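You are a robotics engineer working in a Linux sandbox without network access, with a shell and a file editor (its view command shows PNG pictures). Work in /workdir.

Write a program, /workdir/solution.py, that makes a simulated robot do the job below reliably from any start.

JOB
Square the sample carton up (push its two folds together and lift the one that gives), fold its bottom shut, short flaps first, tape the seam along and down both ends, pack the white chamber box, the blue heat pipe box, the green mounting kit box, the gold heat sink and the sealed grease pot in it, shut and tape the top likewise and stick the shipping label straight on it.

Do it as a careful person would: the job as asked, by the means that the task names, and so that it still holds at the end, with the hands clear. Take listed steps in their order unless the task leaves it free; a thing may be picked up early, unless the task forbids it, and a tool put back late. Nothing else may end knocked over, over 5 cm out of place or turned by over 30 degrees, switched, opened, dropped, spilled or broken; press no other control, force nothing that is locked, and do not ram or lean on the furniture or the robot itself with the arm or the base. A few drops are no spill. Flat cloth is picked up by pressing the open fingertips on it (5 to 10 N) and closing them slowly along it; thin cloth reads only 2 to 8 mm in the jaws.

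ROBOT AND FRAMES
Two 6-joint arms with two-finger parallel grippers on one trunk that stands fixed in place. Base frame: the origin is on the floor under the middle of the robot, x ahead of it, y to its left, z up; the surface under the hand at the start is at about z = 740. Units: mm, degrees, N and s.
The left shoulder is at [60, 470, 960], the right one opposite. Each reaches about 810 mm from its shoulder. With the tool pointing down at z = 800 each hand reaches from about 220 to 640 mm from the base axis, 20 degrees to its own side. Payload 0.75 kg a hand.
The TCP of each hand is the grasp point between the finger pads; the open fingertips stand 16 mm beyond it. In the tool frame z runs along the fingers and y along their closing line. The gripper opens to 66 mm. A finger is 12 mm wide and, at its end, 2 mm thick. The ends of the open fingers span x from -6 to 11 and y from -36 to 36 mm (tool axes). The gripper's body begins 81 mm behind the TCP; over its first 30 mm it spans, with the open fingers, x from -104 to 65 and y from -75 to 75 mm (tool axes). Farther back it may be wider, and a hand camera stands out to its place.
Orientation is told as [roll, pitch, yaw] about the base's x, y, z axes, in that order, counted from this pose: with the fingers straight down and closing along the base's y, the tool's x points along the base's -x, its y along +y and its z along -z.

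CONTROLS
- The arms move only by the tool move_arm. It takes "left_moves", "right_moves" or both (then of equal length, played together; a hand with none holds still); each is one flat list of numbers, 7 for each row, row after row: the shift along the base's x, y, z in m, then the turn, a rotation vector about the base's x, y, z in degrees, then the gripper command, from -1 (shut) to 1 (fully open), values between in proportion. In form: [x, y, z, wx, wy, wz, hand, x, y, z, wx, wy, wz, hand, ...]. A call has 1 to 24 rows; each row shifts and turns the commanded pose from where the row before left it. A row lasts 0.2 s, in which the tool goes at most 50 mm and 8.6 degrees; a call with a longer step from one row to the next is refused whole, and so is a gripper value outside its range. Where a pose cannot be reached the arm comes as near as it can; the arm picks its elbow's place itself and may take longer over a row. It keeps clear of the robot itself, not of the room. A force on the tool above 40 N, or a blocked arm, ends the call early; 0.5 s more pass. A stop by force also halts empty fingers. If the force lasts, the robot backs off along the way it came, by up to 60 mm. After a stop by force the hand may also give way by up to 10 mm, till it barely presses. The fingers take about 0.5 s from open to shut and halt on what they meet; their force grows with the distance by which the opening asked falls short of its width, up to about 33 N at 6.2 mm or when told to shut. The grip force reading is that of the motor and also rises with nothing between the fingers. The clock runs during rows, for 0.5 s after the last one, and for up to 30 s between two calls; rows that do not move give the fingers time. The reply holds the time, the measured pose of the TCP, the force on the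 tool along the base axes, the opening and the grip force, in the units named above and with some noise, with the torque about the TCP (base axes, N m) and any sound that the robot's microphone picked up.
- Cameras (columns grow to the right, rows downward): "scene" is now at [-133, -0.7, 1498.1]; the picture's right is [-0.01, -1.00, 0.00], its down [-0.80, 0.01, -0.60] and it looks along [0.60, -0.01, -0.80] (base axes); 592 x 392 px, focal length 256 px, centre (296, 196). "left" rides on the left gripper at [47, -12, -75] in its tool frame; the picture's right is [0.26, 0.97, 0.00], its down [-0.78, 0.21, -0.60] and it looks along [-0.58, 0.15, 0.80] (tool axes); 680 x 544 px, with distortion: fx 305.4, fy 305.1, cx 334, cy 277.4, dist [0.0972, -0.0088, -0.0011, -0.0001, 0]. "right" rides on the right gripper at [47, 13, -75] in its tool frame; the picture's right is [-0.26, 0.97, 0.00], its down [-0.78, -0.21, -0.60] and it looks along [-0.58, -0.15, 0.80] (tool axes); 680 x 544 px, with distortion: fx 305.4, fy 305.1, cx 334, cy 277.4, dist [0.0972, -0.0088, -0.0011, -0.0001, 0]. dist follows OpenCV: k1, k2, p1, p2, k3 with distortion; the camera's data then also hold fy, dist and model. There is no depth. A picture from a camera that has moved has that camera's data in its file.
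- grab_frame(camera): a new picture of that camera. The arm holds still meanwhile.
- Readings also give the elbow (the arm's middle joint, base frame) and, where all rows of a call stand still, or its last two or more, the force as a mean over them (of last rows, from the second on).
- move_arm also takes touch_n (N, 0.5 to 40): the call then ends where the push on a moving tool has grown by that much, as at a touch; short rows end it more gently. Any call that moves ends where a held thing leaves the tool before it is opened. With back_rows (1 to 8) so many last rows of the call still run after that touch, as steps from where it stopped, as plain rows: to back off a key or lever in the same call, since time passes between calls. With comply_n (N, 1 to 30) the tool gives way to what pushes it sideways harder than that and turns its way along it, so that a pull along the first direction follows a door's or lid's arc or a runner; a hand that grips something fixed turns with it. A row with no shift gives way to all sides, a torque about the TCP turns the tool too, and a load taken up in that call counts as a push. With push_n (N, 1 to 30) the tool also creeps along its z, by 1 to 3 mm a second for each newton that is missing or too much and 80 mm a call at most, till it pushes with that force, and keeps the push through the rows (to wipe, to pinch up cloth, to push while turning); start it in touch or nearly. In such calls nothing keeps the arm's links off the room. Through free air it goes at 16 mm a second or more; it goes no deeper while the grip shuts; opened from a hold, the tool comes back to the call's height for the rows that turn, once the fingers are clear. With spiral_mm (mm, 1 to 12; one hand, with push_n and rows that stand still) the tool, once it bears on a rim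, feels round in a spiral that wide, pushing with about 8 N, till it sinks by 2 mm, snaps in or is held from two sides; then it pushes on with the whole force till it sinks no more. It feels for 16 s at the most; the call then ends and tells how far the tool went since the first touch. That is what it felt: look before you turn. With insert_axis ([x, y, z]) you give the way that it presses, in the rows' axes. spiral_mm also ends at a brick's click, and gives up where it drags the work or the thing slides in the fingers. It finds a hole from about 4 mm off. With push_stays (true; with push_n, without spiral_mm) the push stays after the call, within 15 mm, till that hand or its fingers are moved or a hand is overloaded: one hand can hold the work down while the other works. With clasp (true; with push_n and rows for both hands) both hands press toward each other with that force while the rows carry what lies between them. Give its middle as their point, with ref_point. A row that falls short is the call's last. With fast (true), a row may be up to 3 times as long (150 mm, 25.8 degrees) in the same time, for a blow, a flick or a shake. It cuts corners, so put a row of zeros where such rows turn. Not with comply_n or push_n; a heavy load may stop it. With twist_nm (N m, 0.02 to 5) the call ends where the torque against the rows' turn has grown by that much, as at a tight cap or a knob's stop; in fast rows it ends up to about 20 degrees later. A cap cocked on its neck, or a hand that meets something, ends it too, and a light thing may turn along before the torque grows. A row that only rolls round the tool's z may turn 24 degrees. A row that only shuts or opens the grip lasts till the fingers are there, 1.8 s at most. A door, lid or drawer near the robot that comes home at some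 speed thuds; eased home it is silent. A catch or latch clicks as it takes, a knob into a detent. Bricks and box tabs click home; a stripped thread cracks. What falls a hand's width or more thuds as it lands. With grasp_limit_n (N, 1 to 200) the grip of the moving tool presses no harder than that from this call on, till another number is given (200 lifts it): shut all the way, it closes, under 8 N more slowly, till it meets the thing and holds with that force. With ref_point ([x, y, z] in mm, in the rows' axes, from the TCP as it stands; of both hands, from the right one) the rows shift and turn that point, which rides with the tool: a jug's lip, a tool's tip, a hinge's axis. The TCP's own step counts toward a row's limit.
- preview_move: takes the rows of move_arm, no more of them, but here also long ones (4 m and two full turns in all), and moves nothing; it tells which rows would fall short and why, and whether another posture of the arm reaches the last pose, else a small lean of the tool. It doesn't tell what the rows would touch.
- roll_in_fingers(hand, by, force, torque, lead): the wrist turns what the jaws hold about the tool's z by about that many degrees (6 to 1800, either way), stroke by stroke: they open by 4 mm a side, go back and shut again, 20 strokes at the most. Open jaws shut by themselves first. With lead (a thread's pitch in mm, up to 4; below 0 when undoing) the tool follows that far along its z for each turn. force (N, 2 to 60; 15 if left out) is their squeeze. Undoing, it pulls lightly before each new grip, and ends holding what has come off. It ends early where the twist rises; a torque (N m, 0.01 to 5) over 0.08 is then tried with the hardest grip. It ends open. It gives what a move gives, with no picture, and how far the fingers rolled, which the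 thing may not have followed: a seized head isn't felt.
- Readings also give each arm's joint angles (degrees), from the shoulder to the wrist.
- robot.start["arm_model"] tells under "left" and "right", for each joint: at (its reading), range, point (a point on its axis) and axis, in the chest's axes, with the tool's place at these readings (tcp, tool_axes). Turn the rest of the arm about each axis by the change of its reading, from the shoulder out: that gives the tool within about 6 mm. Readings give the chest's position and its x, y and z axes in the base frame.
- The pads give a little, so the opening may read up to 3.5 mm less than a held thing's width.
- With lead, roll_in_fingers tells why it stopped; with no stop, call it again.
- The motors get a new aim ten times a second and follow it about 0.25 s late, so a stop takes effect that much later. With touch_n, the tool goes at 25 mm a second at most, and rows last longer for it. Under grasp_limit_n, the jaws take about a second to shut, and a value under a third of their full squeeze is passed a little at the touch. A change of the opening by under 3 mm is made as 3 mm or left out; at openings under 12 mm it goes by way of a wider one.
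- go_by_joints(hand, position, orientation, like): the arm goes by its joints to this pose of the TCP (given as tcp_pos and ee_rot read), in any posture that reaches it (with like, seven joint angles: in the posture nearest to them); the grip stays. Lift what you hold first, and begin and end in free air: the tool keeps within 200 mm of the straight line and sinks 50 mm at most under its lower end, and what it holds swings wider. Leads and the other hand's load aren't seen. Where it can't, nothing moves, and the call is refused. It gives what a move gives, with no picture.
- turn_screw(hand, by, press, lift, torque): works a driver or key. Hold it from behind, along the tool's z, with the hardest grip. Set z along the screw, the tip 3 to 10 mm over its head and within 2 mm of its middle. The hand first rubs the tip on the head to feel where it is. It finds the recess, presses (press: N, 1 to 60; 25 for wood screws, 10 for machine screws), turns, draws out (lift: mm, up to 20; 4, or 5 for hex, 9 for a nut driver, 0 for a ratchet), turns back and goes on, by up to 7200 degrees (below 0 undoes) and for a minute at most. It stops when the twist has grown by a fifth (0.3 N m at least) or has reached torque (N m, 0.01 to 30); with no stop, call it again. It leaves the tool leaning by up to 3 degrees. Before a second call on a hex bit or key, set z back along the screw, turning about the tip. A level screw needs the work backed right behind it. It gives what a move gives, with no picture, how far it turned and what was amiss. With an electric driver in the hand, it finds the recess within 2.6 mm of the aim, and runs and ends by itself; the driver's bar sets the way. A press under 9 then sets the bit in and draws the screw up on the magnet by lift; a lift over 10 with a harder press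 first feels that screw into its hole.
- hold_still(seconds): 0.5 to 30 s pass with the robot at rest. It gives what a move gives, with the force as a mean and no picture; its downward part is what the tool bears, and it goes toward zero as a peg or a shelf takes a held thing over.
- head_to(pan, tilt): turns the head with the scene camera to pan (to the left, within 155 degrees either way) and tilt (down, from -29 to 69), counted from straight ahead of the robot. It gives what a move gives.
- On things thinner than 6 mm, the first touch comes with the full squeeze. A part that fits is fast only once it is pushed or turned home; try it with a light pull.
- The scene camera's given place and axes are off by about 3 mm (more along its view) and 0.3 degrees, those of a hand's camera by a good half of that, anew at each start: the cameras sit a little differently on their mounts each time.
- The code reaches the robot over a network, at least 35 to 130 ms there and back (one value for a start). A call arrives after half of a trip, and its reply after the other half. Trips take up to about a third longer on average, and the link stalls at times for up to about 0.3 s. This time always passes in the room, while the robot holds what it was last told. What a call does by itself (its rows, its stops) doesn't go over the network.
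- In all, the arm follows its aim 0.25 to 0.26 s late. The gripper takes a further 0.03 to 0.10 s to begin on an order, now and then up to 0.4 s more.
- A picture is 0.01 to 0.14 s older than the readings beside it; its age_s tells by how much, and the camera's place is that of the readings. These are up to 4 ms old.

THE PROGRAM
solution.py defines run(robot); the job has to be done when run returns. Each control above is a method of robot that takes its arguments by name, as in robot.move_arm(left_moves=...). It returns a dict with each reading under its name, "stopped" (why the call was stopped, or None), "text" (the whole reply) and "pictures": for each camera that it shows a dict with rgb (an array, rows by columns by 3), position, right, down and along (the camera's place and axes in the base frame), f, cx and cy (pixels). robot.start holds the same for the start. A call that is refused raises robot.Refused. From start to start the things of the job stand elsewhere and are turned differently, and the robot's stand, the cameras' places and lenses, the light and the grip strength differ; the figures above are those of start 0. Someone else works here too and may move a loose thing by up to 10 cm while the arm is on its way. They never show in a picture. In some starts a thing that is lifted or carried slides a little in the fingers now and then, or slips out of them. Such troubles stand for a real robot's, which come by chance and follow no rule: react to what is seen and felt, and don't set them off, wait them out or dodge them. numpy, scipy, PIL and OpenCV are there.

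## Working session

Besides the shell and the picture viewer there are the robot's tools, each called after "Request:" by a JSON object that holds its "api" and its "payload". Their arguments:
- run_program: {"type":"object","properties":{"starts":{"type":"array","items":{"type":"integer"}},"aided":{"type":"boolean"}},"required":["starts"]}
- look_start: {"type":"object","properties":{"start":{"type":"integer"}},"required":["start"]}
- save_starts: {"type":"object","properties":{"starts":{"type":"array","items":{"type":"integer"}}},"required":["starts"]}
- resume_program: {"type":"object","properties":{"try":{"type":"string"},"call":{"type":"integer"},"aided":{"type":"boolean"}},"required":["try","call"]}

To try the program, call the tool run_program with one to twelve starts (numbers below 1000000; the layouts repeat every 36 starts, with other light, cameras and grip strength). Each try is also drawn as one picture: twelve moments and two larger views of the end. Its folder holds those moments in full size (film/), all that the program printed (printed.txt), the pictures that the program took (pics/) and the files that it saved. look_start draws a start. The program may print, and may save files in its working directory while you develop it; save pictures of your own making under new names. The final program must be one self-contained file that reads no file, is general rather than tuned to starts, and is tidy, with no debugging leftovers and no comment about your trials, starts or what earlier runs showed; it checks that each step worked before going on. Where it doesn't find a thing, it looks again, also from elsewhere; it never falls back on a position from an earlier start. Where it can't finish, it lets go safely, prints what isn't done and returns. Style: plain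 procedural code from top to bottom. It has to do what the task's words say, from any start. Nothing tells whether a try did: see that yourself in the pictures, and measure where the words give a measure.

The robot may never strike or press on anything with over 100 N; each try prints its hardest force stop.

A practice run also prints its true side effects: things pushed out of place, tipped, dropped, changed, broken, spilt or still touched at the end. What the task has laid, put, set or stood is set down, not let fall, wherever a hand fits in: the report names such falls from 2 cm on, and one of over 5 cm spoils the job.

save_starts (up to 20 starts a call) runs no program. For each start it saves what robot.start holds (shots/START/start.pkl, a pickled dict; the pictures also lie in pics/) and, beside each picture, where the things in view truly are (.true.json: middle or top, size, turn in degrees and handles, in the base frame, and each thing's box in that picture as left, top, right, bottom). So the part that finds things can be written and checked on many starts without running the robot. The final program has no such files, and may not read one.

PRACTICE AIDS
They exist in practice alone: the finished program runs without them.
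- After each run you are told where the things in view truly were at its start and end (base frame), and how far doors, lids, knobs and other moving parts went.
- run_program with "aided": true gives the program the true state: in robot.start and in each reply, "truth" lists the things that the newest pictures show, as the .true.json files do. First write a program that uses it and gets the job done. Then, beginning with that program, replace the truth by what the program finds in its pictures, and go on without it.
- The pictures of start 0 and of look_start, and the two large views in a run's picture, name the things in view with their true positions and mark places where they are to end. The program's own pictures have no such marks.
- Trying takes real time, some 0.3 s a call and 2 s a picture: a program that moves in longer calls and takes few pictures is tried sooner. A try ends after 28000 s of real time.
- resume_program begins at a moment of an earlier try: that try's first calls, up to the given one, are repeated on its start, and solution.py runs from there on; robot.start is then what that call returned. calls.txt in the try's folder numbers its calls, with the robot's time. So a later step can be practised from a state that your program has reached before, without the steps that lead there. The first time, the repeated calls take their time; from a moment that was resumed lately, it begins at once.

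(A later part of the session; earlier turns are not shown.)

View /workdir/v/a.png

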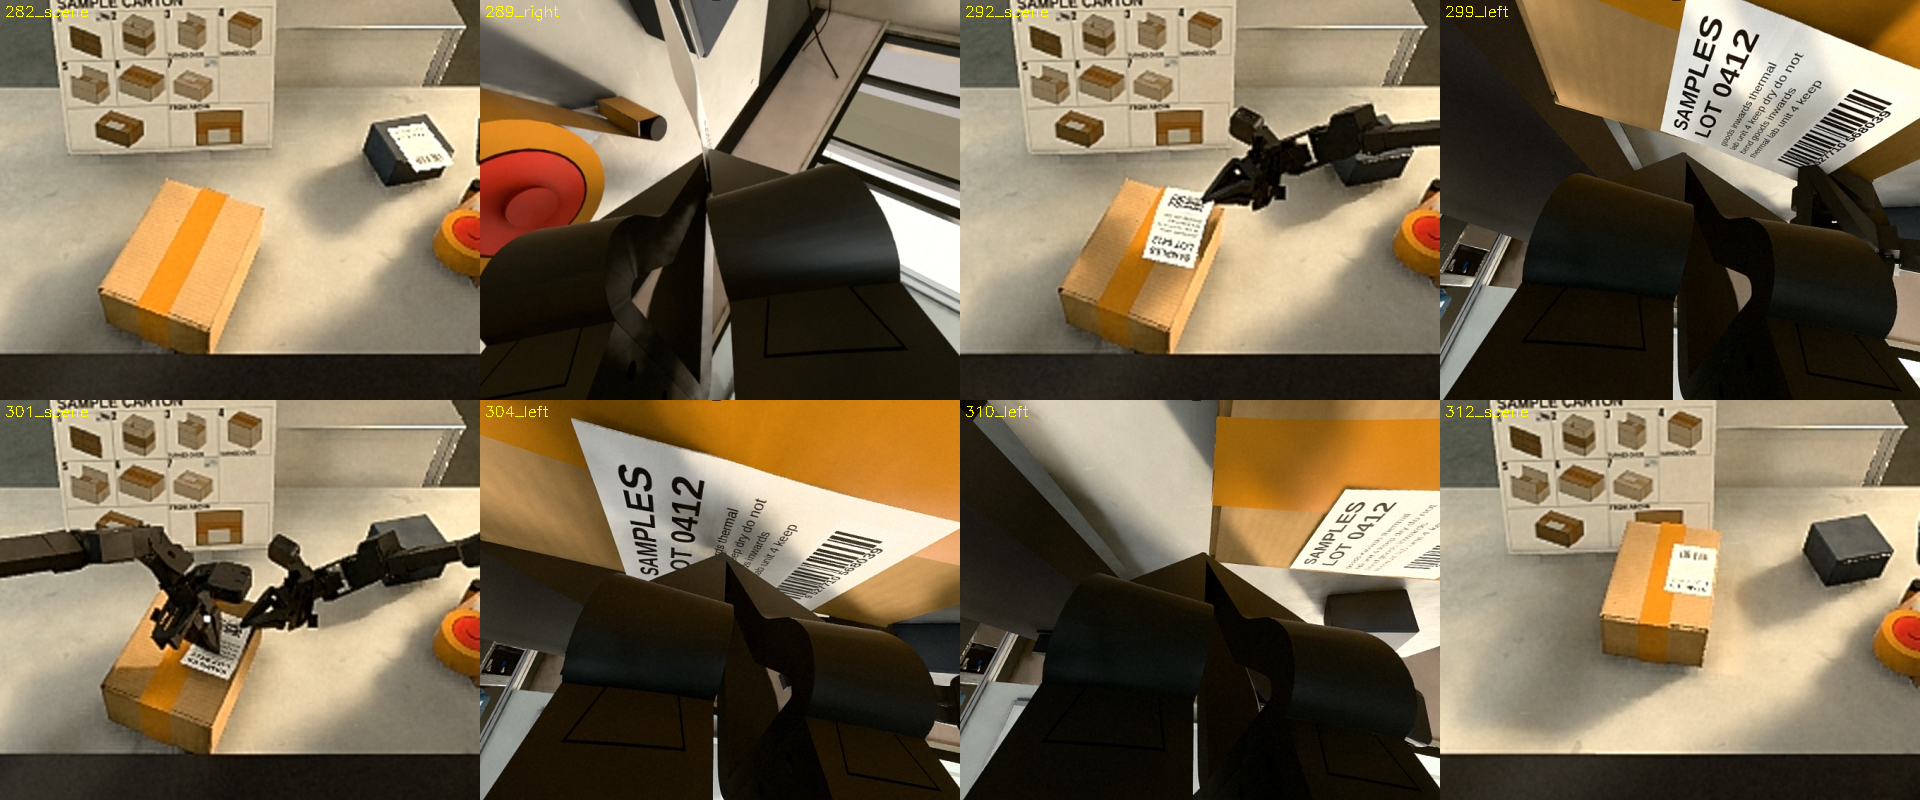

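```bash
cd /workdir; wc -l dev/*.py; cat dev/mk.sh
```

```text
    20 dev/calfit.py
    26 dev/calmod.py
    64 dev/devx.py
     6 dev/dog.py
    44 dev/dry.py
    39 dev/dv.py
    23 dev/e1.py
    16 dev/e10.py
    18 dev/e11.py
    21 dev/e12.py
    25 dev/e13.py
    17 dev/e14.py
    30 dev/e2.py
    29 dev/e3.py
    72 dev/e4.py
    22 dev/e5.py
    61 dev/e6.py
    57 dev/e7.py
    11 dev/e8.py
    12 dev/e9.py
    15 dev/gunlog.py
    70 dev/kin.py
    36 dev/lb.py
    48 dev/lib0.py
    14 dev/mont.py
   165 dev/mot.py
    53 dev/mot0.py
    81 dev/nav.py
    95 dev/pk.py
   113 dev/sq.py
    12 dev/strip.py
    18 dev/t.py
    12 dev/t2.py
    15 dev/t3.py
    12 dev/t4.py
    13 dev/t5.py
    62 dev/tp.py
    13 dev/tv.py
    95 dev/vis.py
  1555 total
#!/bin/bash
cd /workdir/dev; cat dog.py kin.py vis.py mot.py nav.py "${@:1:$#-1}" devx.py "${@: -1}" > ../solution.py; python3 -m py_compile ../solution.py
```

```bash
cd /workdir/dev; cat dog.py kin.py vis.py
```

```text
import threading, os, sys, traceback
def watchdog(seconds):
    main = threading.main_thread().ident
    def bark():
        print('WATCHDOG'); traceback.print_stack(sys._current_frames()[main], file=sys.stdout); sys.stdout.flush(); os._exit(3)
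    t = threading.Timer(seconds, bark); t.daemon = True; t.start()
import numpy as np, cv2, time, pickle
from scipy.spatial.transform import Rotation as Rot
from scipy.optimize import least_squares
DOWN = np.diag([-1.0, 1.0, -1.0])
SIDE = {'left': -1.0, 'right': 1.0}
LIMITS = np.array([[-175, 175], [-104, 70], [2, 178], [-175, 175], [-105, 126], [-175, 175]], float)
def A(*v): return np.array(v, float)
def unit(v):
    v = np.asarray(v, float); return v / np.linalg.norm(v)
def rot_of(rpy): return Rot.from_euler('xyz', rpy, degrees=True).as_matrix() @ DOWN
def rpy_of(R): return Rot.from_matrix(R @ DOWN).as_euler('xyz', degrees=True)
def rv(v): return cv2.Rodrigues(np.radians(np.asarray(v, float)))[0]
def rvof(R): return np.degrees(Rot.from_matrix(R).as_rotvec())
def Rx(a):
    c, s = np.cos(np.radians(a)), np.sin(np.radians(a)); return np.array([[1, 0, 0], [0, c, -s], [0, s, c]])
def Ry(a):
    c, s = np.cos(np.radians(a)), np.sin(np.radians(a)); return np.array([[c, 0, s], [0, 1, 0], [-s, 0, c]])
def Rz(a):
    c, s = np.cos(np.radians(a)), np.sin(np.radians(a)); return np.array([[c, -s, 0], [s, c, 0], [0, 0, 1]])
def wrap(a): return (a + 180) % 360 - 180
def frame(z, y=None, x=None):
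    z = unit(z)
    if y is not None:
        y = np.asarray(y, float); y = unit(y - z * (y @ z)); x = np.cross(y, z)
    else:
        x = np.asarray(x, float); x = unit(x - z * (x @ z)); y = np.cross(z, x)
    return np.column_stack([x, y, z])
def shoulder(h): return A(60, -470 * SIDE[h], 960)
def chain(h, q):
    R1 = Rz(q[0]); R2 = R1 @ Ry(q[1]); R3 = R2 @ Ry(q[2]); R4 = R3 @ Rz(q[3]); R5 = R4 @ Ry(q[4]); R6 = R5 @ Rz(q[5])
    s = shoulder(h); e = s + R2 @ A(59.55, 0, 300); w = e + 300 * R3[:, 2]
    return w + 199.7 * R6[:, 2], R6, np.array([s, s, e, e, w, w]), np.array([R1[:, 2], R2[:, 1], R3[:, 1], R4[:, 2], R5[:, 1], R6[:, 2]])
def fk(h, q): return chain(h, q)[:2]
def ik(h, p, R, near=None, margin=1.0, sides=(1, -1)):
    w = p - 199.7 * R[:, 2] - shoulder(h)
    up, d = np.hypot(59.55, 300), np.linalg.norm(w)
    c = (d * d - up * up - 300 ** 2) / (2 * up * 300)
    if abs(c) > 0.995: return None
    bend = np.arccos(c); lean = np.degrees(np.arctan2(59.55, 300))
    a1 = np.degrees(np.arctan2(w[1], w[0]))
    a2 = np.degrees(np.arctan2(np.hypot(w[0], w[1]), w[2]) - np.arctan2(300 * np.sin(bend), up + 300 * np.cos(bend))) - lean
    a3 = np.degrees(bend) + lean
    M = (Rz(a1) @ Ry(a2 + a3)).T @ R
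    out = []
    for s in sides:
        q = A(a1, a2, a3, np.degrees(np.arctan2(s * M[1, 2], s * M[0, 2])), s * np.degrees(np.arccos(np.clip(M[2, 2], -1, 1))), np.degrees(np.arctan2(s * M[2, 1], -s * M[2, 0])))
        if np.all(q > LIMITS[:, 0] + margin) and np.all(q < LIMITS[:, 1] - margin): out.append(q)
    if not out: return None
    near = A(0, 0, 90, 0, 60, 0) if near is None else near
    return min(out, key=lambda q: np.abs(q - near)[3:].sum())
def joints_of(r, h):
    q = np.array(r[h + '_joint angles'], float)[[0, 1, 3, 4, 5, 6]]
    return q * A(SIDE[h], 1, 1, SIDE[h], 1, SIDE[h])
def project(cam, P):
    c = (np.asarray(P, float) - cam['p']) @ cam['R']
    z = np.maximum(c[..., 2], 1e-3); x, y = c[..., 0] / z, c[..., 1] / z
    k1, k2, p1, p2 = cam['dist'][:4]
    r2 = np.minimum(x * x + y * y, 3.5); g = 1 + k1 * r2 + k2 * r2 * r2
    return np.stack([cam['fx'] * (x * g + 2 * p1 * x * y + p2 * (r2 + 2 * x * x)) + cam['cx'], cam['fy'] * (y * g + p1 * (r2 + 2 * y * y) + 2 * p2 * x * y) + cam['cy']], -1)
def rays(cam, uv):
    uv = np.asarray(uv, float).reshape(-1, 1, 2)
    K = np.array([[cam['fx'], 0, cam['cx']], [0, cam['fy'], cam['cy']], [0, 0, 1]])
    xy = cv2.undistortPoints(uv, K, cam['dist']).reshape(-1, 2)
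    return np.column_stack([xy, np.ones(len(xy))]) @ cam['R'].T
def on_plane(cam, uv, z):
    d = rays(cam, uv); return cam['p'] + d * ((z - cam['p'][2]) / d[:, 2])[:, None]
def camera_of(pic):
    R = np.column_stack([pic['right'], pic['down'], pic['along']]).astype(float)
    u, _, v = np.linalg.svd(R)
    return {'p': np.array(pic['position'], float), 'R': u @ v, 'fx': float(pic['f']), 'fy': float(pic.get('fy', pic['f'])), 'cx': float(pic['cx']), 'cy': float(pic['cy']), 'dist': np.array(pic.get('dist', [0] * 5), float), 'rgb': pic.get('rgb')}
from scipy.ndimage import map_coordinates
TABLE = 740.0
LONG, WIDE, CARD, FLAP = 240.0, 170.0, 3.9, 86.3
HALF = (50.7, 46.8, 50.7, 46.8)
def carton_boards(angle, flaps):
    """Walls and flaps as (middle, axes, half sizes). Carton frame: x along the first long wall, z from bottom to top."""
    u = A(np.cos(np.radians(angle)), np.sin(np.radians(angle)), 0)
    ex, ez = A(1, 0, 0), A(0, 0, 1)
    boards = []
    lift = CARD * max(0.0, u[0]) / 2
    for i, (along, mid, length) in enumerate(((ex, -u * WIDE / 2 - A(0, lift, 0), LONG), (u, ex * LONG / 2 - A(0, lift, 0), WIDE), (-ex, u * WIDE / 2 + A(0, lift, 0), LONG), (-u, -ex * LONG / 2 + A(0, lift, 0), WIDE))):
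        inward = np.cross(ez, along)
        boards.append((mid, np.column_stack([along, inward, ez]), A(length / 2 + (0 if angle < 30 else CARD / 2), CARD / 2, HALF[i])))
        for end, sign in enumerate((-1, 1)):
            a = np.radians(flaps[end][i]); out = sign * ez * np.cos(a) + inward * np.sin(a)
            boards.append((mid + sign * ez * HALF[i] + out * FLAP / 2, np.column_stack([along, np.cross(out, along), out]), A(length / 2 - CARD, CARD / 2, FLAP / 2)))
    return boards
def placed(boards, p, R): return [(p + R @ c, R @ B, s) for c, B, s in boards]
def edge_marks(boards, gap):
    marks = []
    for i, (c, B, s) in enumerate(boards):
        for k in range(3):
            if s[k] < 5: continue
            n = max(2, int(2 * s[k] / gap))
            for a in (-1, 1):
                for b in (-1, 1):
                    v = np.zeros((n, 5)); v[:, 0] = i; v[:, 1] = k
                    v[:, 2 + k] = (np.arange(n) + 0.5) / n * 2 - 1; v[:, 2 + (k + 1) % 3] = a; v[:, 2 + (k + 2) % 3] = b
                    marks.append(v)
    return np.vstack(marks)
def mark_points(boards, marks):
    C, B, H = (np.array(v) for v in zip(*boards)); i = marks[:, 0].astype(int)
    return C[i] + np.einsum('nij,nj->ni', B[i], H[i] * marks[:, 2:]), B[i, :, marks[:, 1].astype(int)]
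def first_hit(boards, origin, D):
    C, B, H = (np.array(v) for v in zip(*boards))
    o = np.einsum('bij,bi->bj', B, origin - C)[:, None]; d = np.einsum('bij,ni->bnj', B, D); d[np.abs(d) < 1e-9] = 1e-9
    t1, t2 = (-H[:, None] - o) / d, (H[:, None] - o) / d
    lo, hi = np.minimum(t1, t2).max(2), np.maximum(t1, t2).min(2)
    lo = np.where((lo <= hi) & (lo > 0), lo, np.inf)
    return lo.min(0), lo.argmin(0)
def prepare(cam):
    f = cv2.GaussianBlur(cam['rgb'].astype(np.float32), (0, 0), 0.7)
    r, b, light = f[..., 0], f[..., 2], f.max(2)
    grey = (light > 90) & (light < 248) & (r < 1.45 * b) & (b < 1.3 * r)
    cast = np.median(r[grey] / b[grey]) if grey.sum() > 100 else 1.1
    cam['warm'] = r - cast * b
    cam['share'] = cam['warm'] / (r + 12)
    cam['light'] = light
    cam['dark'] = 0.3 * np.percentile(light, 90)
    return cam
def outline(cam, boards, marks):
    P, T = mark_points(boards, marks); D = P - cam['p']; far = np.linalg.norm(D, axis=1, keepdims=True)
    uv = project(cam, P); h, w = cam['light'].shape
    keep = (uv[:, 0] > 3) & (uv[:, 0] < w - 4) & (uv[:, 1] > 3) & (uv[:, 1] < h - 4) & (D @ cam['R'][:, 2] > 0.45 * far[:, 0])
    P, T, D, far, uv, marks = P[keep], T[keep], D[keep], far[keep], uv[keep], marks[keep]
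    N = np.cross(D / far, T); size = np.linalg.norm(N, axis=1, keepdims=True); N = N / np.maximum(size, 1e-6)
    hit = [np.isfinite(first_hit(boards, cam['p'], D + N * s)[0]) for s in (0.25, -0.25, 6, -6)]
    N = N * np.where(hit[0], -1, 1)[:, None]
    keep = (hit[0] != hit[1]) & np.where(hit[0], ~hit[3], ~hit[2]) & (size[:, 0] > 0.25)
    t = project(cam, P + T) - uv; n = np.column_stack([t[:, 1], -t[:, 0]]); n /= np.linalg.norm(n, axis=1, keepdims=True) + 1e-9
    n *= np.sign(((project(cam, P + N) - uv) * n).sum(1))[:, None]
    return marks[keep], uv[keep], n[keep]
def find_edges(cam, uv, n, reach):
    s = np.arange(-reach - 4, reach + 4.1, 0.5); at = uv[:, None] + n[:, None] * s[:, None]
    warm, share, light = (map_coordinates(cam[k], [at[..., 1], at[..., 0]], order=1, mode='constant', cval=0) for k in ('warm', 'share', 'light'))
    m = len(s); i = np.arange(8, m - 8)
    good = (share[:, i - 5] > 0.22) & (share[:, i - 8] > 0.22) & (share[:, i + 7] < 0.6 * share[:, i - 6]) & (share[:, i + 7] < 0.25) & (light[:, i + 7] > cam['dark']) & (warm[:, i - 5] > 12)
    a, b, c = (warm[:, i + j - 2] - warm[:, i + j + 2] for j in (-1, 0, 1))
    score = np.where(good & (b >= a) & (b >= c), b * (1 - 0.3 * np.abs(s[i]) / reach), 0)
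    at = np.arange(len(uv)), score.argmax(1)
    return score[at] > 4, s[i][at[1]] + 0.25 * (a - c)[at] / np.minimum((a - 2 * b + c)[at], -1e-6)
def fit_outline(scene, x0, spread, reaches, gap=14, start=None):
    """scene(x) gives the cameras and the boards; x is fitted so that the outline lies on the card's edge."""
    x = np.array(x0 if start is None else start, float); spread = np.asarray(spread, float)
    marks = edge_marks(scene(x)[1], gap)
    for reach in reaches:
        cams, boards = scene(x); found = []; total = 0
        for cam in cams:
            m, uv, n = outline(cam, boards, marks); total += len(m)
            ok, s = find_edges(cam, uv, n, reach) if len(m) else (np.zeros(0, bool), np.zeros(0))
            found.append((m[ok], (uv + n * s[:, None])[ok], n[ok]))
        def miss(x):
            cams, boards = scene(x)
            return np.concatenate([((project(cam, mark_points(boards, m)[0]) - uv) * n).sum(1) for cam, (m, uv, n) in zip(cams, found)])
        e = miss(x)
        if len(e) < 8: return x, 0, 9.0, total
        J = np.column_stack([(miss(x + d) - e) / 0.01 for d in np.diag(spread) * 0.01]); step = np.zeros(len(x)); soft = max(0.6, reach / 4)
        for _ in range(6):
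            w = 1 / (1 + ((e + J @ step) / soft) ** 2) / (2 * soft) ** 2
            step = np.linalg.solve(J.T @ (J * w[:, None]) + np.eye(len(x)), -J.T @ (w * e) - (x - x0) / spread)
        x = x + step * spread
    e = miss(x)
    return x, int((np.abs(e) < 1.5).sum()), float(np.median(np.abs(e))), total
def flat_pose(x, y, yaw):
    return A(x, y, TABLE + 6.9), Rz(yaw) @ Rx(90)
```

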